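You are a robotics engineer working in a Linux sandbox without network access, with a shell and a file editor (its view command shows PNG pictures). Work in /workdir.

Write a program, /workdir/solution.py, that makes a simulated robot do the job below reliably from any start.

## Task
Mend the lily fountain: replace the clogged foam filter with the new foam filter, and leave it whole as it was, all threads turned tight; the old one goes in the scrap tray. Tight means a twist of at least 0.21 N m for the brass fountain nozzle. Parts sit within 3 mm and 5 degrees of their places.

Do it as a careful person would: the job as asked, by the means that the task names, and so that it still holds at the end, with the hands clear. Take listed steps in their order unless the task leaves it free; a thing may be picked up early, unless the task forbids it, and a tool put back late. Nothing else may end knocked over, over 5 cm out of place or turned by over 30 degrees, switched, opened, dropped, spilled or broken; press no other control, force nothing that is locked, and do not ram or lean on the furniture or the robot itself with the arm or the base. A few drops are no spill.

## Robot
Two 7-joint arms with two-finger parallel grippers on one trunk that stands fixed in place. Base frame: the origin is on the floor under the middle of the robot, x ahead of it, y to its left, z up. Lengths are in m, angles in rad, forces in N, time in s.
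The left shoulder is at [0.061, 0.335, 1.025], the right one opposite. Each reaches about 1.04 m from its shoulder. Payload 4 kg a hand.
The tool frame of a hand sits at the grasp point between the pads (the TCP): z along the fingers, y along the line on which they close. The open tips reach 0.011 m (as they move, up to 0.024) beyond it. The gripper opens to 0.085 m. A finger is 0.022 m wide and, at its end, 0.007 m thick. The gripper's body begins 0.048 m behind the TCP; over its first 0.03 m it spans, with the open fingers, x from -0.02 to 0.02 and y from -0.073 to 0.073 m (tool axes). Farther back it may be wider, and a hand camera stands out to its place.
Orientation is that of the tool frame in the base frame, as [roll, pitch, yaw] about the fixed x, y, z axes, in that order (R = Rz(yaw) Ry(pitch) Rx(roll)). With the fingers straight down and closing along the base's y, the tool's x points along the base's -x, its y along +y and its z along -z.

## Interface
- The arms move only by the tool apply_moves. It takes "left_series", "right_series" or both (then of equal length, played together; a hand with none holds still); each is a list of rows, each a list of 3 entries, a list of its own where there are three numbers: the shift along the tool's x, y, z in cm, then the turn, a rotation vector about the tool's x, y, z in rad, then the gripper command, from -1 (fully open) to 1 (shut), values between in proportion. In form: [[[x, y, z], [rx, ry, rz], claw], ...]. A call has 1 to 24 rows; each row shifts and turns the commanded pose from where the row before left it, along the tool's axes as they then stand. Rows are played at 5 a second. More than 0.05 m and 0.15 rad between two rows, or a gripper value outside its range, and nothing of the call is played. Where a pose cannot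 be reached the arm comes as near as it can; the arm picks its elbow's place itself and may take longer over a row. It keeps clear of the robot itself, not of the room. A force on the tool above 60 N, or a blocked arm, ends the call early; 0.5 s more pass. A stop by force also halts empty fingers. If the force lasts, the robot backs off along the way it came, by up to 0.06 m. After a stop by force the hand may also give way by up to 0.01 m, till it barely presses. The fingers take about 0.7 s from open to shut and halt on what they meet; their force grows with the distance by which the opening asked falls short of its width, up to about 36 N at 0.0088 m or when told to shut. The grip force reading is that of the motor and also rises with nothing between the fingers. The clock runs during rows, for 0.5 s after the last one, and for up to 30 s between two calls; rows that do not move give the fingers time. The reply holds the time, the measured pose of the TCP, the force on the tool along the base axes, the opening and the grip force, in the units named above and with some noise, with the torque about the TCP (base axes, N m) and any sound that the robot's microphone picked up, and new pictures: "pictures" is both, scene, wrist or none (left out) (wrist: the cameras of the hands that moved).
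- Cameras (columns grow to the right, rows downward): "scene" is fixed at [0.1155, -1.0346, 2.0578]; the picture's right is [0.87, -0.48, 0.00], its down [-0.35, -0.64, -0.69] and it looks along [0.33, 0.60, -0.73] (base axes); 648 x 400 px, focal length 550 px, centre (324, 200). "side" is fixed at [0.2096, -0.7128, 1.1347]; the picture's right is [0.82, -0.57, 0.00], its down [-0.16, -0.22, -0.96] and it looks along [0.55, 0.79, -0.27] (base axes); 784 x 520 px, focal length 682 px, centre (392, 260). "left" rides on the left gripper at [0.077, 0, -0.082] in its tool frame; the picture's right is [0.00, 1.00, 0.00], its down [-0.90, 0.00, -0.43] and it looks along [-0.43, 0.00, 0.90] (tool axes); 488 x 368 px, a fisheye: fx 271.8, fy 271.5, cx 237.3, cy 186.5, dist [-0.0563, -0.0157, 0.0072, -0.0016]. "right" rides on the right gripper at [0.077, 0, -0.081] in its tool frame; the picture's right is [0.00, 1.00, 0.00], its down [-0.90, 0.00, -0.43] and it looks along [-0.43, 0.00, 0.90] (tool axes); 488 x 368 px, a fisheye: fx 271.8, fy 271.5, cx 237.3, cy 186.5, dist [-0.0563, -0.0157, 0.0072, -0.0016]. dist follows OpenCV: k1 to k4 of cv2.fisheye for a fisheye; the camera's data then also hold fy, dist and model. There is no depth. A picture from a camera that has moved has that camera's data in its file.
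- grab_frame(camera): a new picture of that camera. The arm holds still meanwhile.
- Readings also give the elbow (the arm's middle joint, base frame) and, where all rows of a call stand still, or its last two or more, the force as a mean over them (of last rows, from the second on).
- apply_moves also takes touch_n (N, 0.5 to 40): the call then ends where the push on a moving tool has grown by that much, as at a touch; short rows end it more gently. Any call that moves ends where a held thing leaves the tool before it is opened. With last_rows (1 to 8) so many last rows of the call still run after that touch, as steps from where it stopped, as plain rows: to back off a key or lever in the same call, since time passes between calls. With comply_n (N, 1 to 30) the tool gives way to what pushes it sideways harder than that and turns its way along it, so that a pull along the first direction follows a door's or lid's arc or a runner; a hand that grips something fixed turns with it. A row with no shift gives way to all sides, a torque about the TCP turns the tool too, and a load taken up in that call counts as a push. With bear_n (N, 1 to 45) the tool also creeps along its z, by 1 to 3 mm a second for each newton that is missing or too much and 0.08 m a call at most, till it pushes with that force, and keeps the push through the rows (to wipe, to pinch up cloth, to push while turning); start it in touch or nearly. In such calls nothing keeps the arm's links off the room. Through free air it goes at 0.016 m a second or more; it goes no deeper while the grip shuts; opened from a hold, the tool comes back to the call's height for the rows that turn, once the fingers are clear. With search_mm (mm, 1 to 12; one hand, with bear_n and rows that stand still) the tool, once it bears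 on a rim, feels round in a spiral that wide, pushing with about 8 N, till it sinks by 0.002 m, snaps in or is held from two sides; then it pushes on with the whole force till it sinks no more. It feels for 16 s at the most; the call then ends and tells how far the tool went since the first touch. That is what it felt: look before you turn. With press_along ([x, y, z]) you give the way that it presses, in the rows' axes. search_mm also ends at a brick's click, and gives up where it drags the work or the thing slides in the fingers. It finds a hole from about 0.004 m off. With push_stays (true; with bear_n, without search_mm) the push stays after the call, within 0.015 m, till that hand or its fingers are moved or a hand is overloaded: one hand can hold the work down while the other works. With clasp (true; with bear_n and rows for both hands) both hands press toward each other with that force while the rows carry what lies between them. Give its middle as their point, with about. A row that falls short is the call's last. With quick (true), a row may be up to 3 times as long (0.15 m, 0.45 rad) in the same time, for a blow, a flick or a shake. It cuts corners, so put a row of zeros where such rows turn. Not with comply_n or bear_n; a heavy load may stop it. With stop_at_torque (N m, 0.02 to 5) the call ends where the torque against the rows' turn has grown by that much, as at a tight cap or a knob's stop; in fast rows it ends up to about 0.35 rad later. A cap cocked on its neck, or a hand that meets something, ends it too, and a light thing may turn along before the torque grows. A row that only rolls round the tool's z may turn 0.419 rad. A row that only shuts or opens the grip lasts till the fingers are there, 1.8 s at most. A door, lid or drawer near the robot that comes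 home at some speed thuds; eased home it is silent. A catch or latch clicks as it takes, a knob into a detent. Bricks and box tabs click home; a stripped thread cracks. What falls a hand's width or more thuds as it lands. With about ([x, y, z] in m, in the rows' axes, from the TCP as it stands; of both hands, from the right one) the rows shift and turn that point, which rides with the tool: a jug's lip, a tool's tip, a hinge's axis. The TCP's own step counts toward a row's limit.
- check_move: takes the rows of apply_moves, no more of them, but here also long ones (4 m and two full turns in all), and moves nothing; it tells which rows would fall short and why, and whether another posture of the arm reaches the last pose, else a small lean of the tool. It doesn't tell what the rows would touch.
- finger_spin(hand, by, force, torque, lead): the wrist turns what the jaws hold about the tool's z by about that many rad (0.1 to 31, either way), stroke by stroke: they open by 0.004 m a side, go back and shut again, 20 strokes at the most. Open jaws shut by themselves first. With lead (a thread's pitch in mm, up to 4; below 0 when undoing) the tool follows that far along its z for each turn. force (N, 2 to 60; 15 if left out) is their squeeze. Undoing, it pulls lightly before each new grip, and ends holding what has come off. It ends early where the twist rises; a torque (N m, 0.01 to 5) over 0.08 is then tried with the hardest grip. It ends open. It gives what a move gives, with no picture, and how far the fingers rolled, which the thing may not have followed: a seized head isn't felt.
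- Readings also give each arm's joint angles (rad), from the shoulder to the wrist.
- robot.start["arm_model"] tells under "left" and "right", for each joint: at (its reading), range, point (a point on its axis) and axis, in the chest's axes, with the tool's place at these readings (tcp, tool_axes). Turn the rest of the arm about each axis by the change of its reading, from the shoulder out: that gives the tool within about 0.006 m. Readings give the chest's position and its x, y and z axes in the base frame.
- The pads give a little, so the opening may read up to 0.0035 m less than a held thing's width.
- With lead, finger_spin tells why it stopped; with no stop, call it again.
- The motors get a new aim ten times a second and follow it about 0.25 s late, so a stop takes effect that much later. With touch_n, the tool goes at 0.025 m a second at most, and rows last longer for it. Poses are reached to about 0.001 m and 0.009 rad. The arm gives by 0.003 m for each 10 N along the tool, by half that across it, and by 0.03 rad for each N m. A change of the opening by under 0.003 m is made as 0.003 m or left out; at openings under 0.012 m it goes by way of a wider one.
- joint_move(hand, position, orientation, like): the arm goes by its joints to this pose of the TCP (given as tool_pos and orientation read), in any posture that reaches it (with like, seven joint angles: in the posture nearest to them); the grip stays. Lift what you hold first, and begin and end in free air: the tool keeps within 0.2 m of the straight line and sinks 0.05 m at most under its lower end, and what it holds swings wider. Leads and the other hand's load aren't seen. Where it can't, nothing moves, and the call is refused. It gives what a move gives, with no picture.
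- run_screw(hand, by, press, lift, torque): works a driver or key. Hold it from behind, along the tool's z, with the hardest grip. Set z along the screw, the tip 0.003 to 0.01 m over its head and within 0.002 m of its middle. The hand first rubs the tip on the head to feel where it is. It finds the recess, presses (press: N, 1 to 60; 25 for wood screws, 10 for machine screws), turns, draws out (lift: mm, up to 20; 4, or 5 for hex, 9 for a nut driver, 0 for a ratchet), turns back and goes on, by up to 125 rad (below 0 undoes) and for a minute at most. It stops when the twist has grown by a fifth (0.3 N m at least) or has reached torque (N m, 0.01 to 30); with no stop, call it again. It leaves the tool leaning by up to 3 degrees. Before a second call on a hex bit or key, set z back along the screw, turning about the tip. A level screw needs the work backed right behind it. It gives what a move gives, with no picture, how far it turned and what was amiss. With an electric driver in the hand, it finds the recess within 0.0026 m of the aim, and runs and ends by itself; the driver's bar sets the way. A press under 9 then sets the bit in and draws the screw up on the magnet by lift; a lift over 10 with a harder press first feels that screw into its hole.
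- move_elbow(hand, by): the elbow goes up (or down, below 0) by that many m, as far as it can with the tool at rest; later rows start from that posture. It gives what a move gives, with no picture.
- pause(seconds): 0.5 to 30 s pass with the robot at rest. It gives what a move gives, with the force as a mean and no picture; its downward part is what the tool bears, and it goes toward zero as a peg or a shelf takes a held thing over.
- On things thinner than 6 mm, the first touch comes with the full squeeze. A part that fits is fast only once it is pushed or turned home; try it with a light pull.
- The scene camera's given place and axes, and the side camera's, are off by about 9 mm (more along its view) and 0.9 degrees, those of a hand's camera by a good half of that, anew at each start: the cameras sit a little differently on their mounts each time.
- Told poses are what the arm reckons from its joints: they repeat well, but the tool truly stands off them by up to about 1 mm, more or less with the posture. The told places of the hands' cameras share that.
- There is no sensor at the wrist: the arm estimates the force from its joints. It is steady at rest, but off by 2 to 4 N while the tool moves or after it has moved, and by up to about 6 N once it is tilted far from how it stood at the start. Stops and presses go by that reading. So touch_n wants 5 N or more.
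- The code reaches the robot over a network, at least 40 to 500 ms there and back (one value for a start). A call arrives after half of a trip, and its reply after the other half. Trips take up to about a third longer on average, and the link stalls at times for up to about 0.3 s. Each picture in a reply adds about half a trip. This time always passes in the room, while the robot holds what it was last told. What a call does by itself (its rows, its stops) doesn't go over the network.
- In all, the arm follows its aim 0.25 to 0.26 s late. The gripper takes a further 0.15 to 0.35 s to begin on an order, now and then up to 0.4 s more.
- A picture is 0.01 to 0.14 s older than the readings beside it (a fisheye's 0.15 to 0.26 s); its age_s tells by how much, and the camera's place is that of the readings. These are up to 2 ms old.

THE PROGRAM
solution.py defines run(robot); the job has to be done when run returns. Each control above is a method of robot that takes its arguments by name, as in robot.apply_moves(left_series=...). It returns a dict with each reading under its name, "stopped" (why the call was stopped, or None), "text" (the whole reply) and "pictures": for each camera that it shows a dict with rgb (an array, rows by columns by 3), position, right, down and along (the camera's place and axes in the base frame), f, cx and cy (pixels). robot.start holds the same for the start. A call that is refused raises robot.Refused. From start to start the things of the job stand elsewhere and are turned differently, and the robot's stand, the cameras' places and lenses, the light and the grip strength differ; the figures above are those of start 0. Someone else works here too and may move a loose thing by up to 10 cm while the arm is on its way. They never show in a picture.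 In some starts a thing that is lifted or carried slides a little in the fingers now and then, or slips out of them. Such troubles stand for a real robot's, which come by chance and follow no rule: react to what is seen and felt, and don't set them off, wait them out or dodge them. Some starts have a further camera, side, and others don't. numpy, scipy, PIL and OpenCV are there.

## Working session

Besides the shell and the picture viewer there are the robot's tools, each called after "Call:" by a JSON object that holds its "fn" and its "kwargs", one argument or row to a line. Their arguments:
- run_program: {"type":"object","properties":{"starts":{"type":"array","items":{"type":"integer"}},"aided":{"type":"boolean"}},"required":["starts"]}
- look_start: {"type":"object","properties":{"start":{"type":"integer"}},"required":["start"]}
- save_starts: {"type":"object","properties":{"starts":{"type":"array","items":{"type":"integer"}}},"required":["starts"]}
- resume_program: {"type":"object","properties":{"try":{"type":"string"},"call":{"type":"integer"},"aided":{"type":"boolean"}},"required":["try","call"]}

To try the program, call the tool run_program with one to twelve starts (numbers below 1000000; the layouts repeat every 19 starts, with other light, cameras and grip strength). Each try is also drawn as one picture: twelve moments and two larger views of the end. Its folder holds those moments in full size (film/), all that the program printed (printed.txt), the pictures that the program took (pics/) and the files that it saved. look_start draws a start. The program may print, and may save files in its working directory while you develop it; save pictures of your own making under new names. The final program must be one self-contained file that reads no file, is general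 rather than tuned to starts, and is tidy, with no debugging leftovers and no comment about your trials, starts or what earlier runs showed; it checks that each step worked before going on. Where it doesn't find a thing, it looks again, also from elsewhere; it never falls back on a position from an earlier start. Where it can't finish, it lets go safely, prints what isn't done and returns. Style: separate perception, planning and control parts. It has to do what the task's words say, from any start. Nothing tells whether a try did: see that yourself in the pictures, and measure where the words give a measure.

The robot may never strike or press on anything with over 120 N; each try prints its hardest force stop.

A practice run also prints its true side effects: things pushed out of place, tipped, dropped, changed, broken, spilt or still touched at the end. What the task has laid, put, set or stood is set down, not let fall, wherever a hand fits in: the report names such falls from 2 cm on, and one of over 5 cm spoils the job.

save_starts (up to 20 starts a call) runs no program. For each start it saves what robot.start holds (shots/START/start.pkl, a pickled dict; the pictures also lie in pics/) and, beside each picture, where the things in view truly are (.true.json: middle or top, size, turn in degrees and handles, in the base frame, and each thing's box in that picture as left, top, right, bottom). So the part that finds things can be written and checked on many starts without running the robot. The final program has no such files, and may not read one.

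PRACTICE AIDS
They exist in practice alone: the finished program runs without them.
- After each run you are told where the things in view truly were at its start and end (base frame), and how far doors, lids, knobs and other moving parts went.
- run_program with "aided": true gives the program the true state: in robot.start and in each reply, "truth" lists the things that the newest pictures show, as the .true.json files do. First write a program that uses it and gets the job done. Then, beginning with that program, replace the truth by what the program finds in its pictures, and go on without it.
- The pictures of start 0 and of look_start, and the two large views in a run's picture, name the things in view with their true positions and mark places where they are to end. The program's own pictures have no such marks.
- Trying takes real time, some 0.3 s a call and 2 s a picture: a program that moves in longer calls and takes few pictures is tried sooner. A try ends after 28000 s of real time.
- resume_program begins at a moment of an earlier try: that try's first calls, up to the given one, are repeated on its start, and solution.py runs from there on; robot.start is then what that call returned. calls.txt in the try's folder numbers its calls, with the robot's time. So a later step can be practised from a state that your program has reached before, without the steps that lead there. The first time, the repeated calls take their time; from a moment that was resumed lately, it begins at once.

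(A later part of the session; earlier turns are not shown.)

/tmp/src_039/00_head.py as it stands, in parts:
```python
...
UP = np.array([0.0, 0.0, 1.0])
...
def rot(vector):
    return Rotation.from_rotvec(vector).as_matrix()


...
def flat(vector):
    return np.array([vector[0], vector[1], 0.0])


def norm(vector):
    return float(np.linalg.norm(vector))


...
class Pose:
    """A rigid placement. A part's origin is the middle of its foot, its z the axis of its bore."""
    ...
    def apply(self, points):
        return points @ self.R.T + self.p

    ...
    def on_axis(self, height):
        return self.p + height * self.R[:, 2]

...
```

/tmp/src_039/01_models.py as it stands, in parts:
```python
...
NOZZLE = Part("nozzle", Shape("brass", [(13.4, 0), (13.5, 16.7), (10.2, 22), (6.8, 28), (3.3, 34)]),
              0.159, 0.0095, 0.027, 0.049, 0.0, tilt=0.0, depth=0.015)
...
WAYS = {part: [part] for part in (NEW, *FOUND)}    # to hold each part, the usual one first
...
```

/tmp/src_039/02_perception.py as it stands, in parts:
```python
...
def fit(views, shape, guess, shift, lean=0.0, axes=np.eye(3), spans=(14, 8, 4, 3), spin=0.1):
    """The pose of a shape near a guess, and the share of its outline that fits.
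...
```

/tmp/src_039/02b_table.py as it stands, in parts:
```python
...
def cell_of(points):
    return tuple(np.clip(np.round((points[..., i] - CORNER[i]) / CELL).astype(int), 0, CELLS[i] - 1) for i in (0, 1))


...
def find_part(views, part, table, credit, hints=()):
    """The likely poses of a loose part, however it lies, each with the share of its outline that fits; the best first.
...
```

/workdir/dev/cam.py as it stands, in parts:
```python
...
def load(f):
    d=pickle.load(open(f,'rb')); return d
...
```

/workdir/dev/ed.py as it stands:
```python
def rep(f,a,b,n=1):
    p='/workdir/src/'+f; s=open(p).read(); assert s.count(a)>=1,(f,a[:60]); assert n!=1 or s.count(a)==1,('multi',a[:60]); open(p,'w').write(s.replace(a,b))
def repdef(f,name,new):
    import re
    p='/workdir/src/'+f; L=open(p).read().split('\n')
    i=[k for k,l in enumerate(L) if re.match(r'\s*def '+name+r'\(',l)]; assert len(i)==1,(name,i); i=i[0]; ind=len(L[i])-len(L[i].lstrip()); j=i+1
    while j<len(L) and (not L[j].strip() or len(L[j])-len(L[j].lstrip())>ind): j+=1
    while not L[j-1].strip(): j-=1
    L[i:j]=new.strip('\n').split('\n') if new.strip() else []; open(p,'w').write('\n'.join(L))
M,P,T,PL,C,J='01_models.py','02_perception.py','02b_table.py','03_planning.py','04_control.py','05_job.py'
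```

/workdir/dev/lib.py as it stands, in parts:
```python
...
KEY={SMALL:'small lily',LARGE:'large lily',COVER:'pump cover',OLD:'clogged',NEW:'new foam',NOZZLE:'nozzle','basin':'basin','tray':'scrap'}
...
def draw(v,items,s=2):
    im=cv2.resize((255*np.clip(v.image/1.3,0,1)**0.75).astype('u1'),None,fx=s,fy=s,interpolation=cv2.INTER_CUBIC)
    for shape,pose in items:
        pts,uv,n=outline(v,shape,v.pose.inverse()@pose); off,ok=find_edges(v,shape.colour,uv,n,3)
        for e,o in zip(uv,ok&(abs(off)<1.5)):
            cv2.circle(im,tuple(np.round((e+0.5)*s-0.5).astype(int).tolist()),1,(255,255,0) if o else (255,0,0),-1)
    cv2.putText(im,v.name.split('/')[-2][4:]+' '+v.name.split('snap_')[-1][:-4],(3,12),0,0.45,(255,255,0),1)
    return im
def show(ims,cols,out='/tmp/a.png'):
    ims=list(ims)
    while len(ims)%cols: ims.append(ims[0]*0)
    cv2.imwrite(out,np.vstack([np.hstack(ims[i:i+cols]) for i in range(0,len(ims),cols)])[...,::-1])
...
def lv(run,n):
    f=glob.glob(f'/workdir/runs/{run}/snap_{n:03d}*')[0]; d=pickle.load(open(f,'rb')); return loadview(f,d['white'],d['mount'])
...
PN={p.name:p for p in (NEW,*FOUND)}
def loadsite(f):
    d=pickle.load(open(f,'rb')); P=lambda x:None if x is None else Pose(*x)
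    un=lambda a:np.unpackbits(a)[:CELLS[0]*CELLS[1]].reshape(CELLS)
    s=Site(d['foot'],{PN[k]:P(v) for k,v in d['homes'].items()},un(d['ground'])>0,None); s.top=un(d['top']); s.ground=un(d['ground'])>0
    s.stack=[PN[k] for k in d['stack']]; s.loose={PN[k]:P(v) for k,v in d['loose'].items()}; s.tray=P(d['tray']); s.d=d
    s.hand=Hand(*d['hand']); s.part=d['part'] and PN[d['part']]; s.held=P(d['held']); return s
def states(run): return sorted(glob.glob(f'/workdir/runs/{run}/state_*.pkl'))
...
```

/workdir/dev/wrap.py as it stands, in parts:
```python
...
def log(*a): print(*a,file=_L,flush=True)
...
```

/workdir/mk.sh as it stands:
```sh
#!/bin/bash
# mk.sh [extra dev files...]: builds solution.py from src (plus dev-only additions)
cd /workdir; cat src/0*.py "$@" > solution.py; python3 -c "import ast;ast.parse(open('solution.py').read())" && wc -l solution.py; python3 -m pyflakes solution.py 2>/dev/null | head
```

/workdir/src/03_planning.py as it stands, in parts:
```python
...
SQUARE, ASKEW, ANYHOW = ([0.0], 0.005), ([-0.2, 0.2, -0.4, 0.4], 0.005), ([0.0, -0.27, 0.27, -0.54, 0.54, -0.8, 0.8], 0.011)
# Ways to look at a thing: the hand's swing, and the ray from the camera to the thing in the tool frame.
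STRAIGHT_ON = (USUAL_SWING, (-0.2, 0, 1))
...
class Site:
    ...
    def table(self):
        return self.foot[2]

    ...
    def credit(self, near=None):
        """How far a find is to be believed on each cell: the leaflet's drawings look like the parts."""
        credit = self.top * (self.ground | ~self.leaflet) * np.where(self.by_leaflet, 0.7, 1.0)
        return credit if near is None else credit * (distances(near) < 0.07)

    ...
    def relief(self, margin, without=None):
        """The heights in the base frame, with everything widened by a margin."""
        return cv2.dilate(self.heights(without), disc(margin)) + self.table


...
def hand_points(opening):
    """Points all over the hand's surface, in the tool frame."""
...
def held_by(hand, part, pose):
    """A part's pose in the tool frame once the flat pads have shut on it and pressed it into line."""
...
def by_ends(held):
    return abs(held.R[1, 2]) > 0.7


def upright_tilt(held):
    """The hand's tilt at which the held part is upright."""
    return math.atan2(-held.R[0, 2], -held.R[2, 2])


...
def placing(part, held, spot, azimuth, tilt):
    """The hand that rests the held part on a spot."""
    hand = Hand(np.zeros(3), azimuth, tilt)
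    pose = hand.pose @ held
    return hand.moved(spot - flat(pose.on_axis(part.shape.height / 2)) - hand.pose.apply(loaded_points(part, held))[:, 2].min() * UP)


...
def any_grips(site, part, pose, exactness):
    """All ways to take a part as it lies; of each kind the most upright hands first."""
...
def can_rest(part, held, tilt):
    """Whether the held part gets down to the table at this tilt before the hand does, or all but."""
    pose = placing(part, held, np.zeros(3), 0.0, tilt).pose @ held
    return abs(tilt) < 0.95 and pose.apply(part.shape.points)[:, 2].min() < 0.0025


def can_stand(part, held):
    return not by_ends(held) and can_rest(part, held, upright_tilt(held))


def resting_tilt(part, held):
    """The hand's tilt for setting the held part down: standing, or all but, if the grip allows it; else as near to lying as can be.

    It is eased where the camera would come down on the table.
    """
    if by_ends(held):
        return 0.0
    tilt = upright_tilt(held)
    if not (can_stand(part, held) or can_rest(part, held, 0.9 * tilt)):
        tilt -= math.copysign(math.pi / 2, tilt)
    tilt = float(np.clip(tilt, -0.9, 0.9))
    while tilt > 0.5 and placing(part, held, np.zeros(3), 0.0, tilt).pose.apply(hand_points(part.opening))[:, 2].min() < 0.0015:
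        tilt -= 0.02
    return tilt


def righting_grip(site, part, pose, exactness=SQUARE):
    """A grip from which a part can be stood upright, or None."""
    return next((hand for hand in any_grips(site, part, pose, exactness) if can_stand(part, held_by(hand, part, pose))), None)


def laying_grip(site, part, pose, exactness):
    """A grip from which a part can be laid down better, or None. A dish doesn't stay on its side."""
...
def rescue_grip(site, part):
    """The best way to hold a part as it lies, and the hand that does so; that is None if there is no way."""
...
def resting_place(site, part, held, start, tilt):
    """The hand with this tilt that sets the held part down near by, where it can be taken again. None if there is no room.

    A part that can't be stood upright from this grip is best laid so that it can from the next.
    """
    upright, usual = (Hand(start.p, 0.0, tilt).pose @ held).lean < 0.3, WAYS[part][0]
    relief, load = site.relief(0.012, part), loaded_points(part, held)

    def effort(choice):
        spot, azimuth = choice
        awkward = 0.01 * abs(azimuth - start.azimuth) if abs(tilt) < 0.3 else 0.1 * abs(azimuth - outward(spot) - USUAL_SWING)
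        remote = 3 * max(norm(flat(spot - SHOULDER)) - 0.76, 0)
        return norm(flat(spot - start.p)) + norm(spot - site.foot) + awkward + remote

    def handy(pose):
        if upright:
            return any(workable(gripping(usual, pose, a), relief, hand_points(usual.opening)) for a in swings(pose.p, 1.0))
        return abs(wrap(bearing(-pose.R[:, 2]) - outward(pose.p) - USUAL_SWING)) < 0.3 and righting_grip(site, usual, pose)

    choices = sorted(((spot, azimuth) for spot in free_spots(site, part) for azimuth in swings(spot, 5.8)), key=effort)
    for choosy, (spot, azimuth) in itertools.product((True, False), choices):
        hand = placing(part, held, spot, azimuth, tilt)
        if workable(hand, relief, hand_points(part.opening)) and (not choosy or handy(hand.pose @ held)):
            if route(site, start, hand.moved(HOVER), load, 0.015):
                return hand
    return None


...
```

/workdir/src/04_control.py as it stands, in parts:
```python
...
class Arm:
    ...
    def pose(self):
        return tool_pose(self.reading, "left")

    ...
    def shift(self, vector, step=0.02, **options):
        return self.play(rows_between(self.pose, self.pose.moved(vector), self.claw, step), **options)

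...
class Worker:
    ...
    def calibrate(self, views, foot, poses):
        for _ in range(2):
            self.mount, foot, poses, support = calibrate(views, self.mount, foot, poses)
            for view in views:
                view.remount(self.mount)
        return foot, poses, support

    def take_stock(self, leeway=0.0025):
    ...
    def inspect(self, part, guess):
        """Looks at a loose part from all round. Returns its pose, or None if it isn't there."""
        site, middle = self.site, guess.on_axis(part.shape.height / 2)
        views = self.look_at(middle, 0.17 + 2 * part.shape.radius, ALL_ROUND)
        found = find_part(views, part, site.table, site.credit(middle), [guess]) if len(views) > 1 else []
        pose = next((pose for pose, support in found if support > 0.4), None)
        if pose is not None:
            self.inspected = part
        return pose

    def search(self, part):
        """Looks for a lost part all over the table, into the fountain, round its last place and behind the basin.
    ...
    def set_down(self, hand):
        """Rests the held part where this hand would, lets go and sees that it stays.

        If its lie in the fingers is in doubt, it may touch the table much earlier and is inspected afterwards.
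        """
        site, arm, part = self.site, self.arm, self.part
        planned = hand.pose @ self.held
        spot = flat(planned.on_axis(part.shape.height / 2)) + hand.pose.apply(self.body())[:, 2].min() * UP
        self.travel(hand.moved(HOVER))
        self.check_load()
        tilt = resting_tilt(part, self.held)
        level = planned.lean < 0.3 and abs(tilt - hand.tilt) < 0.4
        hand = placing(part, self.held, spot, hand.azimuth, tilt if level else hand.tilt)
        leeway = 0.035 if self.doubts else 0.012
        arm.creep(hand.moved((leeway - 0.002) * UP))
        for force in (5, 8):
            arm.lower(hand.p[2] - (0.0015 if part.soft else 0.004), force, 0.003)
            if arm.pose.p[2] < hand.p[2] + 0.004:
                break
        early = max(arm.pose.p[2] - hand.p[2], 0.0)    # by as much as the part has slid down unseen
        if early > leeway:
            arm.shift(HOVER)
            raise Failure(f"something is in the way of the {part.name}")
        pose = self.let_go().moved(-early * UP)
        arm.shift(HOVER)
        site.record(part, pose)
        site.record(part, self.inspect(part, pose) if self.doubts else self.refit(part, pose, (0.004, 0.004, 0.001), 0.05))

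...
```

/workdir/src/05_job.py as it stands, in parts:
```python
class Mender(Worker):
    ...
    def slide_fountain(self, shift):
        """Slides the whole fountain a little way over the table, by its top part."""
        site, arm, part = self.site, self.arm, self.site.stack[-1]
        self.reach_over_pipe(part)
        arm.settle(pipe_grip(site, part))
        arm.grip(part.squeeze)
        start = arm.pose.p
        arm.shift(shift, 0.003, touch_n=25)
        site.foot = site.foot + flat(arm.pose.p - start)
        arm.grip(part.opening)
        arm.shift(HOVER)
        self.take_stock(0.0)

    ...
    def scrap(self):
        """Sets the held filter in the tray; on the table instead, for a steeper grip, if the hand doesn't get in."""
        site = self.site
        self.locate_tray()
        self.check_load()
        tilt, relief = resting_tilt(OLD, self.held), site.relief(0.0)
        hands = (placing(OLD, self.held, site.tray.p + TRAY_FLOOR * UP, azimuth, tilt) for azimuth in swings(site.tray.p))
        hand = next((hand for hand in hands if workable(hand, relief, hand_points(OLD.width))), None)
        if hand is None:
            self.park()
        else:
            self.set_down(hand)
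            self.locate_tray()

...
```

```bash
cd /workdir; for k in 0 1 7 14 16 11; do echo "== $k"; grep -h "DROP\|=slide_fountain\|slide_fountain>shift .* 25 \|=inspect nozzle True\|  !step" runs/043_start$k/log.txt | cut -c1-150 | head -14; done
```

```text
== 0
DROP tuck [ 75.1 126.9   0. ] 124
#162 269s slide_fountain>shift 14 25 [0.6323, -0.0075, 0.8188] F [-8.2, -11.5, 3.0] w 0.0309 35.2 q [ 1.2  1.   0.8  1.8  1.2 -0.2  1.2] 
  =slide_fountain [20.4 34.4  0. ] foot [636.5  -9.3 739.8] [ 0.5 -0.3 -0.7] -82.0
DROP tucked 124.22882763702218 124
  =inspect nozzle True guess err [-4.7 -0.1  3.7] lean 72/124 final err [0.8 0.  0.4] lean 124/124
  =inspect nozzle True guess err [ 2.6 -3.3  4.2] lean 90/124 final err [ 0.5 -0.3  0. ] lean 124/124
  =inspect nozzle True guess err [3.  0.5 0.3] lean 90/99 final err [ 0.6 -0.5  0.8] lean 99/99
  =inspect nozzle True guess err [ 0.9  0.4 -0.6] lean 89/90 final err [0.7 0.1 0.4] lean 89/90
  =inspect nozzle True guess err [19.8  9.9  2.6] lean 82/124 final err [ 0.8 -0.1  0.7] lean 124/124
  =inspect nozzle True guess err [ 3.6 -2.   0.3] lean 90/99 final err [ 0.5 -0.1  0.6] lean 99/99
  =inspect nozzle True guess err [ 0.2 -0.6 -0.5] lean 89/87 final err [ 0.8 -0.5  0.9] lean 86/87
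  !step Lost('the part has left the fingers')
  =inspect nozzle True guess err [-11.6   1.1   9.2] lean 46/124 final err [ 0.1 -0.4  1. ] lean 123/124
  =inspect nozzle True guess err [ 2.7 -0.3  0.3] lean 90/99 final err [ 0.5 -0.8  0.6] lean 99/99
== 1
DROP tuck [ -26.9 -125.2    0. ] 0
#159 256s slide_fountain>shift 10 25 [0.6254, 0.1484, 0.8187] F [3.4, 14.4, 3.8] w 0.0317 35.6 q [ 1.2  1.   0.9  2.   1.  -0.2  1.2] 
  =slide_fountain [ -5.7 -26.4   0. ] foot [630.1 150.8 739.6] [-0.9  0.8 -0.9] -126.0
DROP tucked 117.06065897282852 0
  =inspect nozzle True guess err [-1.9  1.  -1.1] lean 10/0 final err [ 0.1  0.3 -1.2] lean 3/0
== 7
DROP tuck [-143.5  -28.8    0. ] 124
#163 289s slide_fountain>shift 14 25 [0.5442, 0.157, 0.8189] F [11.2, 3.1, 1.8] w 0.0308 39.4 q [ 0.5  0.7 -0.1  2.2  2.1  0.7  0.4] 
  =slide_fountain [-39.2  -7.9   0. ] foot [550.3 157.1 739.6] [ 0.3 -0.9 -0.9] -96.0
DROP tucked 114.60179783597712 124
  =inspect nozzle True guess err [4.3 0.6 5.8] lean 5/124 final err [ 1.4 -1.2  0. ] lean 123/124
  =inspect nozzle True guess err [23.3 11.3  1.8] lean 88/124 final err [ 0.8  0.1 -0.2] lean 123/124
  =inspect nozzle True guess err [ 5.8 -1.8  0.1] lean 90/99 final err [ 1.3 -0.2  0.2] lean 99/99
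  =inspect nozzle True guess err [-2.4  1.4 -0.9] lean 90/87 final err [ 0.3 -0.2  0.5] lean 86/87
  =inspect nozzle True guess err [ 0.5 -1.8  1.6] lean 2/0 final err [ 0.5 -1.  -1.6] lean 1/0
== 14
DROP tuck [-27.5 125.8   0. ] 0
#160 278s slide_fountain>shift 10 25 [0.57, 0.0621, 0.8202] F [2.0, -9.9, 1.3] w 0.0304 42.1 q [ 1.   0.7  0.4  2.1  2.5  0.3 -0. ] 
  =slide_fountain [-5.9 27.1  0. ] foot [574.3  60.  739.9] [-0.7  0.  -0.6] -108.0
DROP tucked 112.18343005754367 0
  =inspect nozzle True guess err [-0.3 -0.7 -1.8] lean 2/0 final err [ 0.2 -0.4 -1.2] lean 1/0
== 16
DROP tuck [113.6 -60.    0. ] 0
#155 269s slide_fountain>shift 10 25 [0.5139, 0.0322, 0.8179] F [-10.3, 5.5, 4.2] w 0.0304 41.8 q [ 0.8  0.7 -0.1  2.1  2.1  0.6  0.5] 
  =slide_fountain [ 24.3 -12.8   0. ] foot [517.8  32.1 740. ] [-0.2  0.1 -0.5] -81.0
DROP tucked 107.57943808603734 0
  !step Failure("the nozzle can't be found")
  !step Failure("the nozzle can't be found")
  !step Failure("the nozzle can't be found")
  !step Failure("the nozzle can't be found")
  !step Failure("the nozzle can't be found")
  !step Failure("the nozzle can't be found")
== 11
DROP tuck [469.7 386.3   0. ] 124
DROP tucked 608.1589822799825 124
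  !step Failure("the nozzle can't be found")
  !step Failure("the nozzle can't be found")
  !step Failure("the nozzle can't be found")
  !step Failure("the nozzle can't be found")
  !step Failure("the nozzle can't be found")
  !step Failure("the nozzle can't be found")
```

```bash
cd /workdir; cp cand_041.py solution.py; for k in 0 1 7 14 16; do grep -h -B1 "slide_fountain>shift .* 25 " runs/043_start$k/log.txt | cut -c1-260 | sed 's/ q \[[^]]*\]//'; done; echo; awk '/DROP tucked/{f=1} f' runs/043_start0/log.txt | grep "=check_load\|=record\|  !\|heard\|set_down>lower\|close_on>grip" | sed 's/ q \[[^]]*\]//' | cut -c1-150 | head -64
```

```text
#161 266s slide_fountain>grip 1 [0.619, -0.028, 0.8183] F [-1.6, -0.3, 0.8] w 0.0309 35.7 
#162 269s slide_fountain>shift 14 25 [0.6323, -0.0075, 0.8188] F [-8.2, -11.5, 3.0] w 0.0309 35.2 
#158 254s slide_fountain>grip 1 [0.6288, 0.1604, 0.8178] F [-0.1, 1.0, 1.2] w 0.0317 35.3 
#159 256s slide_fountain>shift 10 25 [0.6254, 0.1484, 0.8187] F [3.4, 14.4, 3.8] w 0.0317 35.6 
#162 285s slide_fountain>grip 1 [0.5762, 0.162, 0.8171] F [-0.9, 1.7, 1.1] w 0.0308 40.2 
#163 289s slide_fountain>shift 14 25 [0.5442, 0.157, 0.8189] F [11.2, 3.1, 1.8] w 0.0308 39.4 
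#159 276s slide_fountain>grip 1 [0.5744, 0.0443, 0.8183] F [-2.4, 2.4, 4.5] w 0.0304 42.1 
#160 278s slide_fountain>shift 10 25 [0.57, 0.0621, 0.8202] F [2.0, -9.9, 1.3] w 0.0304 42.1 
#154 266s slide_fountain>grip 1 [0.4944, 0.0431, 0.818] F [-1.7, -0.4, 0.4] w 0.0304 42.2 
#155 269s slide_fountain>shift 10 25 [0.5139, 0.0322, 0.8179] F [-10.3, 5.5, 4.2] w 0.0304 41.8 

  =record nozzle [707.1  85.9 761.9] err [0.8 0.  0.4] lean 124/124
  =record nozzle [707.2  86.2 761.8] err [0.9 0.3 0.4] lean 124/124
  =record nozzle [707.5  86.  761.9] err [ 0.7 -0.3  0.4] lean 124/124
#204 343s close_on>grip 1 [0.6995, 0.0976, 0.7652] F [-0.3, 0.3, 0.7] w 0.0376 35.9 
  =check_load nozzle held [  0.9 -16.6   8.9] tilt -0.26 err [ 1.7 -2.3  3.9] lean 90/124
  =check_load nozzle held [  4.1 -16.1   6.3] tilt -0.31 err [ 2.5 -3.2  6.5] lean 90/124
  =record nozzle [757.5 142.4 756.2] err [ 2.6 -3.3  4.2] lean 90/124
  =record nozzle [752.5 142.8 761.5] err [ 0.5 -0.3  0. ] lean 124/124
  =record nozzle [752.5 142.6 761.4] err [ 0.4 -0.5 -0. ] lean 124/124
  =record nozzle [752.9 143.2 761.8] err [ 0.9 -0.   0.2] lean 124/124
#233 386s close_on>grip 1 [0.7455, 0.144, 0.7712] F [-0.5, 0.3, -0.1] w 0.0275 35.9 
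  =check_load nozzle held [-7.4 -0.3  9.1] tilt -2.17 err [ 0.8 -0.3 -0.3] lean 124/124
  =check_load nozzle held [-7.5 -0.5  9.3] tilt -2.16 err [0.6 0.3 0.1] lean 90/90
  =record nozzle [535.6 326.4 753.2] err [3.  0.5 0.3] lean 90/99
  =record nozzle [533.  325.3 756.6] err [ 0.6 -0.5  0.8] lean 99/99
  =record nozzle [533.  325.2 756.6] err [ 0.7 -0.6  0.7] lean 100/99
  =record nozzle [533.1 325.6 756.8] err [ 0.9 -0.3  0.7] lean 100/99
#266 437s close_on>grip 1 [0.5244, 0.3217, 0.771] F [0.0, 0.6, 0.8] w 0.0275 36.1 
  =check_load nozzle held [-9.5 -0.4 14.4] tilt -1.75 err [0.5 0.2 0.2] lean 100/99
  =check_load nozzle held [-9.4 -0.4 14.2] tilt -1.74 err [ 0.8 -0.2  0.8] lean 90/90
  =record nozzle [535.5 327.3 753.1] err [ 0.9  0.4 -0.6] lean 89/90
  =record nozzle [535.2 327.1 754.1] err [0.7 0.1 0.4] lean 89/90
  =record nozzle [535.  327.1 754.2] err [ 0.6 -0.   0.6] lean 89/90
  =record nozzle [535.8 327.2 754.7] err [1.2 0.4 1. ] lean 89/90
#299 486s close_on>grip 1 [0.5168, 0.3187, 0.7689] F [-1.3, 1.5, 2.2] w 0.0275 35.9 
  =check_load nozzle held [-12.3  -0.2  22.1] tilt -1.16 err [3.8 1.9 1. ] lean 104/90
  =check_load nozzle held [-15.1  -0.1  29.1] tilt -1.02 err [ 8.5  3.5 -2.3] lean 82/76
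  =record nozzle [536.1 327.7 752.1] err [19.8  9.9  2.6] lean 82/124
  =record nozzle [514.8 316.  762.3] err [ 0.8 -0.1  0.7] lean 124/124
  =record nozzle [514.3 315.4 762.2] err [ 0.2 -0.8  0.7] lean 124/124
  =record nozzle [514.8 315.8 762.3] err [ 0.6 -0.2  0.7] lean 124/124
#333 537s close_on>grip 1 [0.5076, 0.3132, 0.7727] F [-2.0, -2.0, -0.7] w 0.0275 35.0 
  =check_load nozzle held [-7.5 -0.6 10.5] tilt -2.18 err [ 0.5 -0.7  0.3] lean 125/124
  =check_load nozzle held [-6.9 -0.5  9.9] tilt -2.18 err [0.3 0.  0.4] lean 90/89
  =record nozzle [535.1 327.  753.2] err [ 3.6 -2.   0.3] lean 90/99
  =record nozzle [531.8 328.6 756.3] err [ 0.5 -0.1  0.6] lean 99/99
  =record nozzle [531.7 328.6 756.5] err [ 0.3 -0.2  0.7] lean 100/99
  =record nozzle [531.7 328.8 756.7] err [ 0.4 -0.1  0.8] lean 100/99
#366 586s close_on>grip 1 [0.5233, 0.3246, 0.7701] F [-0.2, -0.1, 0.3] w 0.0275 35.9 
  =check_load nozzle held [-9.8 -0.6 14.1] tilt -1.74 err [ 0.8 -0.7 -0.3] lean 100/99
  =check_load nozzle held [-9.1 -0.5 13.5] tilt -1.72 err [ 0. -0.  1.] lean 89/90
  =record nozzle [535.8 327.2 753.1] err [ 0.2 -0.6 -0.5] lean 89/87
  =record nozzle [536.4 327.2 753.6] err [ 0.8 -0.5  0.9] lean 86/87
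  =record nozzle [535.6 327.4 753.7] err [ 0.1 -0.6  0.9] lean 86/87
  =record nozzle [535.7 326.8 753.9] err [ 0.1 -0.9  0.7] lean 87/87
#398 631s close_on>grip 1 [0.5164, 0.3192, 0.7684] F [-0.8, 0.5, 2.5] w 0.0279 35.5 
  =check_load nozzle held [ 7.5  0.2 24.8] tilt 0.88 err [-0.2  0.1 -0.6] lean 88/88
  !step Lost('the part has left the fingers')
  =record nozzle [551.1 292.6 762.1] err [ 0.1 -0.4  1. ] lean 123/124
  =record nozzle [550.9 292.  761.9] err [ 0.1 -0.6  0.8] lean 122/124
  =record nozzle [551.1 292.3 761.6] err [ 0.  -0.3  0.2] lean 124/124
#435 690s close_on>grip 1 [0.5585, 0.2915, 0.7728] F [-0.9, -1.8, -1.1] w 0.0279 35.3 
  =check_load nozzle held [-7.4  0.1 11.1] tilt -2.16 err [ 0.7  0.5 -0. ] lean 124/124
  =check_load nozzle held [-8.2 -0.7 10.7] tilt -2.16 err [ 0.6 -0.1 -0.7] lean 90/90
  =record nozzle [535.2 327.6 753.2] err [ 2.7 -0.3  0.3] lean 90/99
  =record nozzle [532.6 327.6 756.3] err [ 0.5 -0.8  0.6] lean 99/99
  =record nozzle [532.9 327.3 756.5] err [ 0.8 -0.9  0.8] lean 99/99
  =record nozzle [532.5 327.7 756.9] err [ 0.5 -0.7  0.9] lean 100/99
#469 743s close_on>grip 1 [0.5243, 0.3228, 0.7707] F [0.1, -0.4, 0.7] w 0.0275 35.5 
  =check_load nozzle held [-9.9 -0.5 14.1] tilt -1.74 err [ 0.8 -0.   0.8] lean 99/99
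  =check_load nozzle held [-9.4 -0.2 14.2] tilt -1.73 err [0.6 0.3 0.9] lean 89/90
  =record nozzle [535.7 326.9 753.2] err [-1.8 11.   0.4] lean 89/99
  =record nozzle [538.3 313.1 756.2] err [ 0.3 -1.   0.5] lean 99/99
  =record nozzle [538.4 313.3 756.3] err [ 0.4 -0.9  0.6] lean 99/99
```

```bash
cd /workdir; python3 - <<'EOF'
import glob,re
for f in sorted(glob.glob('runs/0[3-4]*_start*/log.txt')):
    L=open(f).read().split('\n'); out=[]; i=0
    for i,l in enumerate(L):
        if 'close_on>grip' in l:
            seq=[]; end=None
            for m in L[i+1:i+60]:
                if 'close_on>grip' in m: break
                g=re.search(r'=check_load nozzle held \[(.*?)\] tilt (\S+) err .* lean (\d+)/(\d+)',m)
                if g: seq.append((float(g[2]),int(g[3]),int(g[4])))
                elif '=check_load' in m: break
                if '!step' in m and seq: end='LOST' if 'Lost' in m else 'FAIL'; break
                if '=step' in m and seq and 'hold None' in m: break
                g=re.search(r'=record nozzle .* lean (\d+)/(\d+)',m)
                if g and seq: end=g[2]
            if seq and seq[0][2]>20: out.append(f"{seq[0][2]}({seq[0][0]:+.1f}{'' if abs(seq[0][1]-seq[0][2])<5 else ' est'+str(seq[0][1])})>{end}")
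    if out: print(f.split('/')[1],' '.join(out))
EOF
grep -n -A9 "^#398 " runs/043_start0/log.txt | sed 's/ q \[[^]]*\]//' | cut -c1-220
```

```text
039_start0 124(+2.3 est131)>87 88(+1.6 est93)>FAIL 90(+1.6)>99 99(-1.8)>90 91(-0.7 est77)>0
039_start1 125(-0.0 est8)>90
039_start15 88(+1.6 est94)>LOST 89(+1.6 est94)>87 87(-0.8)>0
039_start3 154(-0.3 est22)>FAIL
039_start7 124(+1.6)>89 91(-0.9)>0
040_start0 124(-2.2)>87 88(+0.9)>0
040_start15 80(+1.5 est85)>99 99(-1.8)>99 99(+0.8)>0
040_start9 89(+0.8)>87 88(+0.9)>0
042_start0 43(+0.0)>0
042_start1 43(-0.0)>0
042_start11 43(-0.0)>142
042_start14 43(+0.0)>0
042_start15 42(+0.0)>0
042_start5 43(+0.0)>0
042_start7 43(+0.0)>0
043_start0 124(-0.3 est90)>124 124(-2.2)>99 99(-1.8)>90 90(-1.2 est104)>124 124(-2.2)>99 99(-1.7)>87 88(+0.9)>LOST 124(-2.2)>99 99(-1.7)>99 99(-1.7)>87 87(+0.9)>0
043_start7 124(-2.2)>124 124(-2.2)>99 99(-1.7)>87 88(+0.9)>0
480:#398 631s close_on>grip 1 [0.5164, 0.3192, 0.7684] F [-0.8, 0.5, 2.5] w 0.0279 35.5 
481-#399 632s pick_up>shift 2 [0.516, 0.3197, 0.7833] F [-0.9, 1.5, -0.5] w 0.0279 35.6 
482-   snap 90 check_load
483-     fit in near: sup 0.84 d [ 0.4 -0.  -0.7]
484-  =check_load nozzle held [ 7.5  0.2 24.8] tilt 0.88 err [-0.2  0.1 -0.6] lean 88/88
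485-#402 640s travel>follow 24 [0.5107, 0.3114, 0.8157] F [-0.6, -0.4, -2.4] w 0.0279 36.3 
486-#403 642s travel>follow 7 [0.5096, 0.3106, 0.824] F [-0.2, 2.1, -2.6] w 0.0 28.5 stopped in row 7 : the held thing left the tool; the commanded pose is now the measured one
487-  !step Lost('the part has left the fingers')
488-#404 643s book_loss>grip 1 [0.5094, 0.3105, 0.8239] F [-0.3, 2.1, -2.7] w 0.0496 0.0 
489-#405 647s travel>follow 15 [0.5, 0.3596, 1.0805] F [-1.2, -0.4, -1.3] w 0.0496 0.0 
```

```bash
cd /workdir; awk '/DROP tucked/{f=1} f' runs/043_start16/log.txt | grep "find_part\|=inspect\|snap" | cut -c1-200 | awk '/snap/{n=$2; c++; next} {print "[" c " snaps to " n "]" $0; c=0}' | head -14
```

```text
[3 snaps to 36]     find_part in search: [([513.0, 26.0, 881.0], 0.06, 0.25), ([585.0, -23.0, 749.0], 0.9, 0.15), ([585.0, 100.0, 749.0], 0.57, 0.12)]
[4 snaps to 40]     find_part in inspect: [([499.0, 34.0, 883.0], 0.64, 0.22), ([546.0, 16.0, 756.0], 1.54, 0.07), ([487.0, 87.0, 741.0], 0.37, 0.09)]
[0 snaps to 40]  =inspect nozzle False guess err [-99.1  44.6 140.8] lean 3/0 final 
[4 snaps to 44]     find_part in search: [([498.0, 34.0, 874.0], 0.74, 0.21), ([629.0, 35.0, 903.0], 0.28, 0.12), ([552.0, 17.0, 914.0], 0.64, 0.08)]
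[4 snaps to 48]     find_part in inspect: [([498.0, 34.0, 884.0], 0.73, 0.23), ([511.0, 26.0, 755.0], 1.52, 0.08), ([489.0, 68.0, 772.0], 2.67, 0.11)]
[0 snaps to 48]  =inspect nozzle False guess err [-103.7   51.   129.2] lean 42/0 final 
[4 snaps to 52]     find_part in search: [([614.0, -19.0, 738.0], 0.02, 0.33), ([518.0, 20.0, 846.0], 1.26, 0.16), ([586.0, -82.0, 909.0], 1.22, 0.15)]
[4 snaps to 56]     find_part in inspect: [([614.0, -18.0, 739.0], 0.02, 0.35), ([636.0, -50.0, 829.0], 0.07, 0.02), ([610.0, -7.0, 882.0], 1.54, 0.06)]
[0 snaps to 56]  =inspect nozzle False guess err [ 0.7 -1.  -1.6] lean 1/0 final 
[4 snaps to 60]     find_part in search: [([502.0, 33.0, 840.0], 2.57, 0.61), ([614.0, -18.0, 739.0], 0.04, 0.31), ([494.0, -9.0, 753.0], 1.12, 0.22)]
[4 snaps to 64]     find_part in inspect: [([543.0, 33.0, 737.0], 0.11, 0.18), ([535.0, 34.0, 881.0], 0.55, 0.17)]
[0 snaps to 64]  =inspect nozzle False guess err [-101.4   50.2   68.5] lean 147/0 final 
[4 snaps to 68]     find_part in inspect: [([613.0, -18.0, 739.0], 0.02, 0.34), ([641.0, -43.0, 822.0], 0.11, 0.04), ([568.0, -22.0, 869.0], 0.9, 0.07)]
[0 snaps to 68]  =inspect nozzle False guess err [ 0.4 -0.4 -0.7] lean 2/0 final 
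```

```bash
cd /workdir; cat > /tmp/v7.py <<'EOF'
exec(open('/workdir/dev/lib.py').read())
np.set_printoptions(precision=3)
s=loadsite([f for f in states('043_start16') if int(f[-7:-4])>155][0]); pose=Pose(np.array([0.613,-0.018,0.74]))
V=[lv('043_start16',n) for n in (53,54,55,56)]
show([draw(v,[(NOZZLE.shape,pose)],1)[:260] for v in V],2)
print('credit',s.credit()[cell_of(pose.p)], fit(V,NOZZLE.shape,pose,0.003,0.05)[1])
for v in V: v.relief=s.relief(0.0,NOZZLE)
print(fit(V,NOZZLE.shape,pose,0.003,0.05)[1])
EOF
python3 /tmp/v7.py
```

```text
credit 1.0 0.4625
0.8505747126436781
```

View /tmp/a.png

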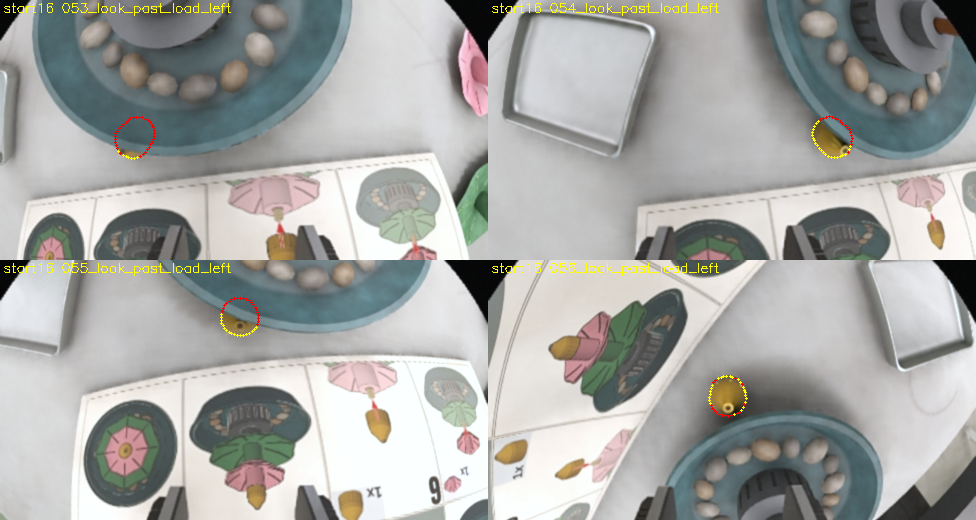

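```bash
cd /workdir; cat > dev/occl.py <<'EOF'
exec(open('/workdir/dev/lib.py').read())
import re,random
from multiprocessing import Pool
cases=[]
for f in sorted(glob.glob('/workdir/runs/03[4-9]*_start*/log.txt')+glob.glob('/workdir/runs/04*_start*/log.txt')):
    run=f.split('/')[3]; snaps=[]; st=None; mine=[]
    for l in open(f):
        g=re.match(r'\s+snap (\d+) (\w+)',l)
        if g: snaps=snaps+[int(g[1])] if g[2]=='look_past_load' else []
        elif 'find_part in search' in l: snaps=[]
        elif '=step STEP call' in l: st=int(re.search(r'call (\d+)',l)[1])
        elif '=inspect' in l:
            g=re.search(r'=inspect (.*?) (True|False) guess err \[(.*?)\]',l)
            if g and st and len(snaps)>1: mine.append((run,st,snaps[-4:],g[1],g[2],np.array(g[3].split(),float)/1000))
            snaps=[]
    random.seed(1); random.shuffle(mine); cases+=[c for c in mine if c[4]=='True'][:2]+[c for c in mine if c[4]=='False'][:7]
def one(c):
    run,st,snaps,name,ok,err=c; part=PN[name]; s=loadsite(f'/workdir/runs/{run}/state_{st:03d}.pkl'); V=[lv(run,n) for n in snaps]
    T=None
    for n in range(snaps[-1],0,-1):
        T=lv(run,n).truth.get(part) if n in snaps else next((t for t in pickle.load(open(glob.glob(f'/workdir/runs/{run}/snap_{n:03d}*')[0],'rb'))['truth'] or [] if KEY[part] in t['name']),None)
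        if T: break
    mid=np.array(T['centre'])+err; out=[]
    for rel in (None,s.relief(0.0,part)):
        for v in V: v.relief=rel
        t=time.time(); F=find_part(V,part,s.table,s.credit(mid)); F=sorted(F,key=lambda r:r[1]<=0.4)
        out.append((round(float(F[0][1]),2),round(norm(F[0][0].on_axis(part.shape.height/2)-T['centre'])*1000),round(abs(math.degrees(F[0][0].lean)-T['tilt'])),round(time.time()-t,1)) if F else (0,999,0,0))
    return run,name[:5],ok,out
if __name__=='__main__':
    print(len(cases))
    with Pool(2) as p: R=p.map(one,cases)
    pickle.dump(R,open('/tmp/occl.pkl','wb'))
    for k in (0,1):
        acc=[r[3][k] for r in R if r[3][k][0]>0.4]; print(k,'right',sum(a[1]<8 and a[2]<15 for a in acc),'wrong lie',sum(a[1]<25 and not(a[1]<8 and a[2]<15) for a in acc),'false',sum(a[1]>=25 for a in acc),'time',np.mean([r[3][k][3] for r in R]))
    for r in R:
        if (r[3][0][0]>0.4)!=(r[3][1][0]>0.4) or abs(r[3][0][2]-r[3][1][2])>12 and r[3][1][0]>0.4: print(r)
EOF
time OMP_NUM_THREADS=1 timeout 570 python3 dev/occl.py
```

```text
90
0 right 45 wrong lie 4 false 0 time 1.6288888888888888
1 right 48 wrong lie 4 false 0 time 1.6688888888888889
('039_start1', 'nozzl', 'True', [(0.67, 13, 119, 1.2), (0.91, 1, 2, 1.3)])
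('039_start1', 'nozzl', 'True', [(0.64, 13, 109, 0.6), (0.87, 1, 1, 0.6)])
('039_start3', 'nozzl', 'False', [(0.29, 17, 124, 2.8), (0.5, 18, 19, 2.4)])
('039_start3', 'nozzl', 'False', [(0.28, 17, 128, 3.0), (0.45, 14, 20, 2.7)])
('039_start3', 'nozzl', 'False', [(0.3, 17, 126, 2.5), (0.7, 19, 58, 1.9)])
('040_start3', 'nozzl', 'True', [(0.59, 5, 44, 2.4), (0.72, 1, 1, 2.4)])
real	2m40.858s
user	5m5.065s
sys	0m0.935s
```

```bash
cd /workdir; cat > /tmp/e8.py <<'EOF'
exec(open('/workdir/dev/ed.py').read())
rep(C,"""        found = find_part(views, part, site.table, site.credit(middle), [guess]) if len(views) > 1 else []
""","""        for view in views:
            view.relief = site.relief(0.0, part)
        found = find_part(views, part, site.table, site.credit(middle), [guess]) if len(views) > 1 else []
""")
rep(J,"""        arm.shift(shift, 0.003, touch_n=25)
        site.foot""","""        for _ in range(3):    # the arm gives under the drag
            arm.shift(flat(start + shift - arm.pose.p), 0.003, touch_n=25)
        site.foot""")
rep(PL,"""# Ways to look at""","""MOST_LEAN = 0.3          # a part let go on the table at this lean drops back onto its foot
# Ways to look at""")
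repdef(PL,'can_stand','''
def standing_tilt(part, held, most_lean):
    """The hand's tilt at which the held part gets down to the table upright, or else with the least lean. None if there is none."""
    upright = upright_tilt(held)
    tilts = (upright - math.copysign(lean, upright) for lean in np.arange(0, most_lean + 0.01, 0.05))
    return None if by_ends(held) else next((tilt for tilt in tilts if can_rest(part, held, tilt)), None)
''')
repdef(PL,'resting_tilt','''
def resting_tilt(part, held):
    """The hand's tilt for setting the held part down: standing, or all but, if the grip allows it; else as near to lying as can be.

    It is eased where the camera would come down on the table.
    """
    if by_ends(held):
        return 0.0
    tilt = standing_tilt(part, held, MOST_LEAN + 0.1)
    if tilt is None:
        tilt = upright_tilt(held) - math.copysign(math.pi / 2, upright_tilt(held))
    tilt = float(np.clip(tilt, -0.9, 0.9))
    while tilt > 0.5 and placing(part, held, np.zeros(3), 0.0, tilt).pose.apply(hand_points(part.opening))[:, 2].min() < 0.0015:
        tilt -= 0.02
    return tilt
''')
repdef(PL,'righting_grip','''
def righting_grip(site, part, pose, exactness=SQUARE):
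    """A grip from which a part can be stood upright, or all but; None if there is none."""
    grips = ((hand, most_lean) for most_lean in (0.0, MOST_LEAN) for hand in any_grips(site, part, pose, exactness))
    return next((hand for hand, most_lean in grips if standing_tilt(part, held_by(hand, part, pose), most_lean) is not None), None)
''')
rep(PL,"@ held).lean < 0.3, WAYS","@ held).lean < 2 * MOST_LEAN, WAYS")
rep(C,"level = planned.lean < 0.3 and","level = planned.lean < 2 * MOST_LEAN and")
EOF
python3 /tmp/e8.py; grep -n "can_stand" src/*.py; cat > /tmp/v8.py <<'EOF'
exec(open('/workdir/dev/lib.py').read())
s=loadsite(states('040_start0')[0]); s.loose={}
for lean in (87,99,124):
  out=[]
  for d in np.arange(0,6.28,0.785):
    R=rot(d*UP)@rot([0,math.radians(lean),0]); p=np.array([0.55,0.25,0.]); p[2]=s.table-(NOZZLE.shape.points@R.T)[:,2].min(); pose=s.loose[NOZZLE]=Pose(p,R)
    t=time.time(); w,h=rescue_grip(s,NOZZLE); held=held_by(h,NOZZLE,pose); rt=resting_tilt(NOZZLE,held); hp=resting_place(s,NOZZLE,held,h,rt)
    out.append(f"{h.tilt:+.1f}/{rt:+.1f}>{math.degrees((hp.pose@held).lean):.0f}({time.time()-t:.0f}s)")
  print(lean,*out)
EOF
python3 /tmp/v8.py
```

```text
87 -0.4/+0.8>17(1s) -0.7/+0.8>1(0s) -0.7/+0.8>1(0s) -0.7/+0.8>1(0s) -0.7/+0.8>1(0s) +0.7/-0.9>0(0s) +0.7/-0.9>0(1s) +0.4/-0.9>13(1s)
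99 +0.5/-0.9>18(1s) -0.5/+0.9>19(1s) -0.9/+0.8>0(0s) -0.9/+0.8>0(0s) -0.5/+0.9>19(1s) +0.8/-0.9>3(0s) +0.8/-0.9>3(0s) +0.5/-0.9>18(1s)
124 +0.0/+0.6>90(1s) +0.0/+0.6>90(1s) +0.0/+0.6>90(1s) +0.0/+0.6>90(1s) +0.0/-0.6>90(1s) +0.0/-0.6>90(1s) +0.0/-0.6>90(1s) +0.0/-0.6>90(1s)
```

```bash
cd /workdir; cat > /tmp/e9.py <<'EOF'
exec(open('/workdir/dev/ed.py').read())
rep(PL,"for most_lean in (0.0, MOST_LEAN) for","for most_lean in (0.0, MOST_LEAN / 2, MOST_LEAN) for")
EOF
python3 /tmp/e9.py; cat > dev/drops.json <<'EOF'
{"0":{"tuck":1.3,"az":0.5,"tilt":1.0},"7":{"tuck":3.1,"az":1.5,"tilt":1.0},"16":{"tuck":0.1,"az":1.5,"tilt":0,"stop":0},"14":{"tuck":2.3,"az":0.5,"tilt":0},"1":{"tuck":-1.5,"az":0.3,"tilt":0},
"3":{"part":"nozzle","row":6},"15":{"part":"nozzle","row":1},"9":{"part":"nozzle","row":3},"13":{"part":"pump","row":5},"4":{"part":"clogged","row":8},"2":{"part":"new","row":5},"8":{"part":"nozzle","row":7}}
EOF
./mk.sh dev/wrap.py
```

```text
2111 solution.py
```

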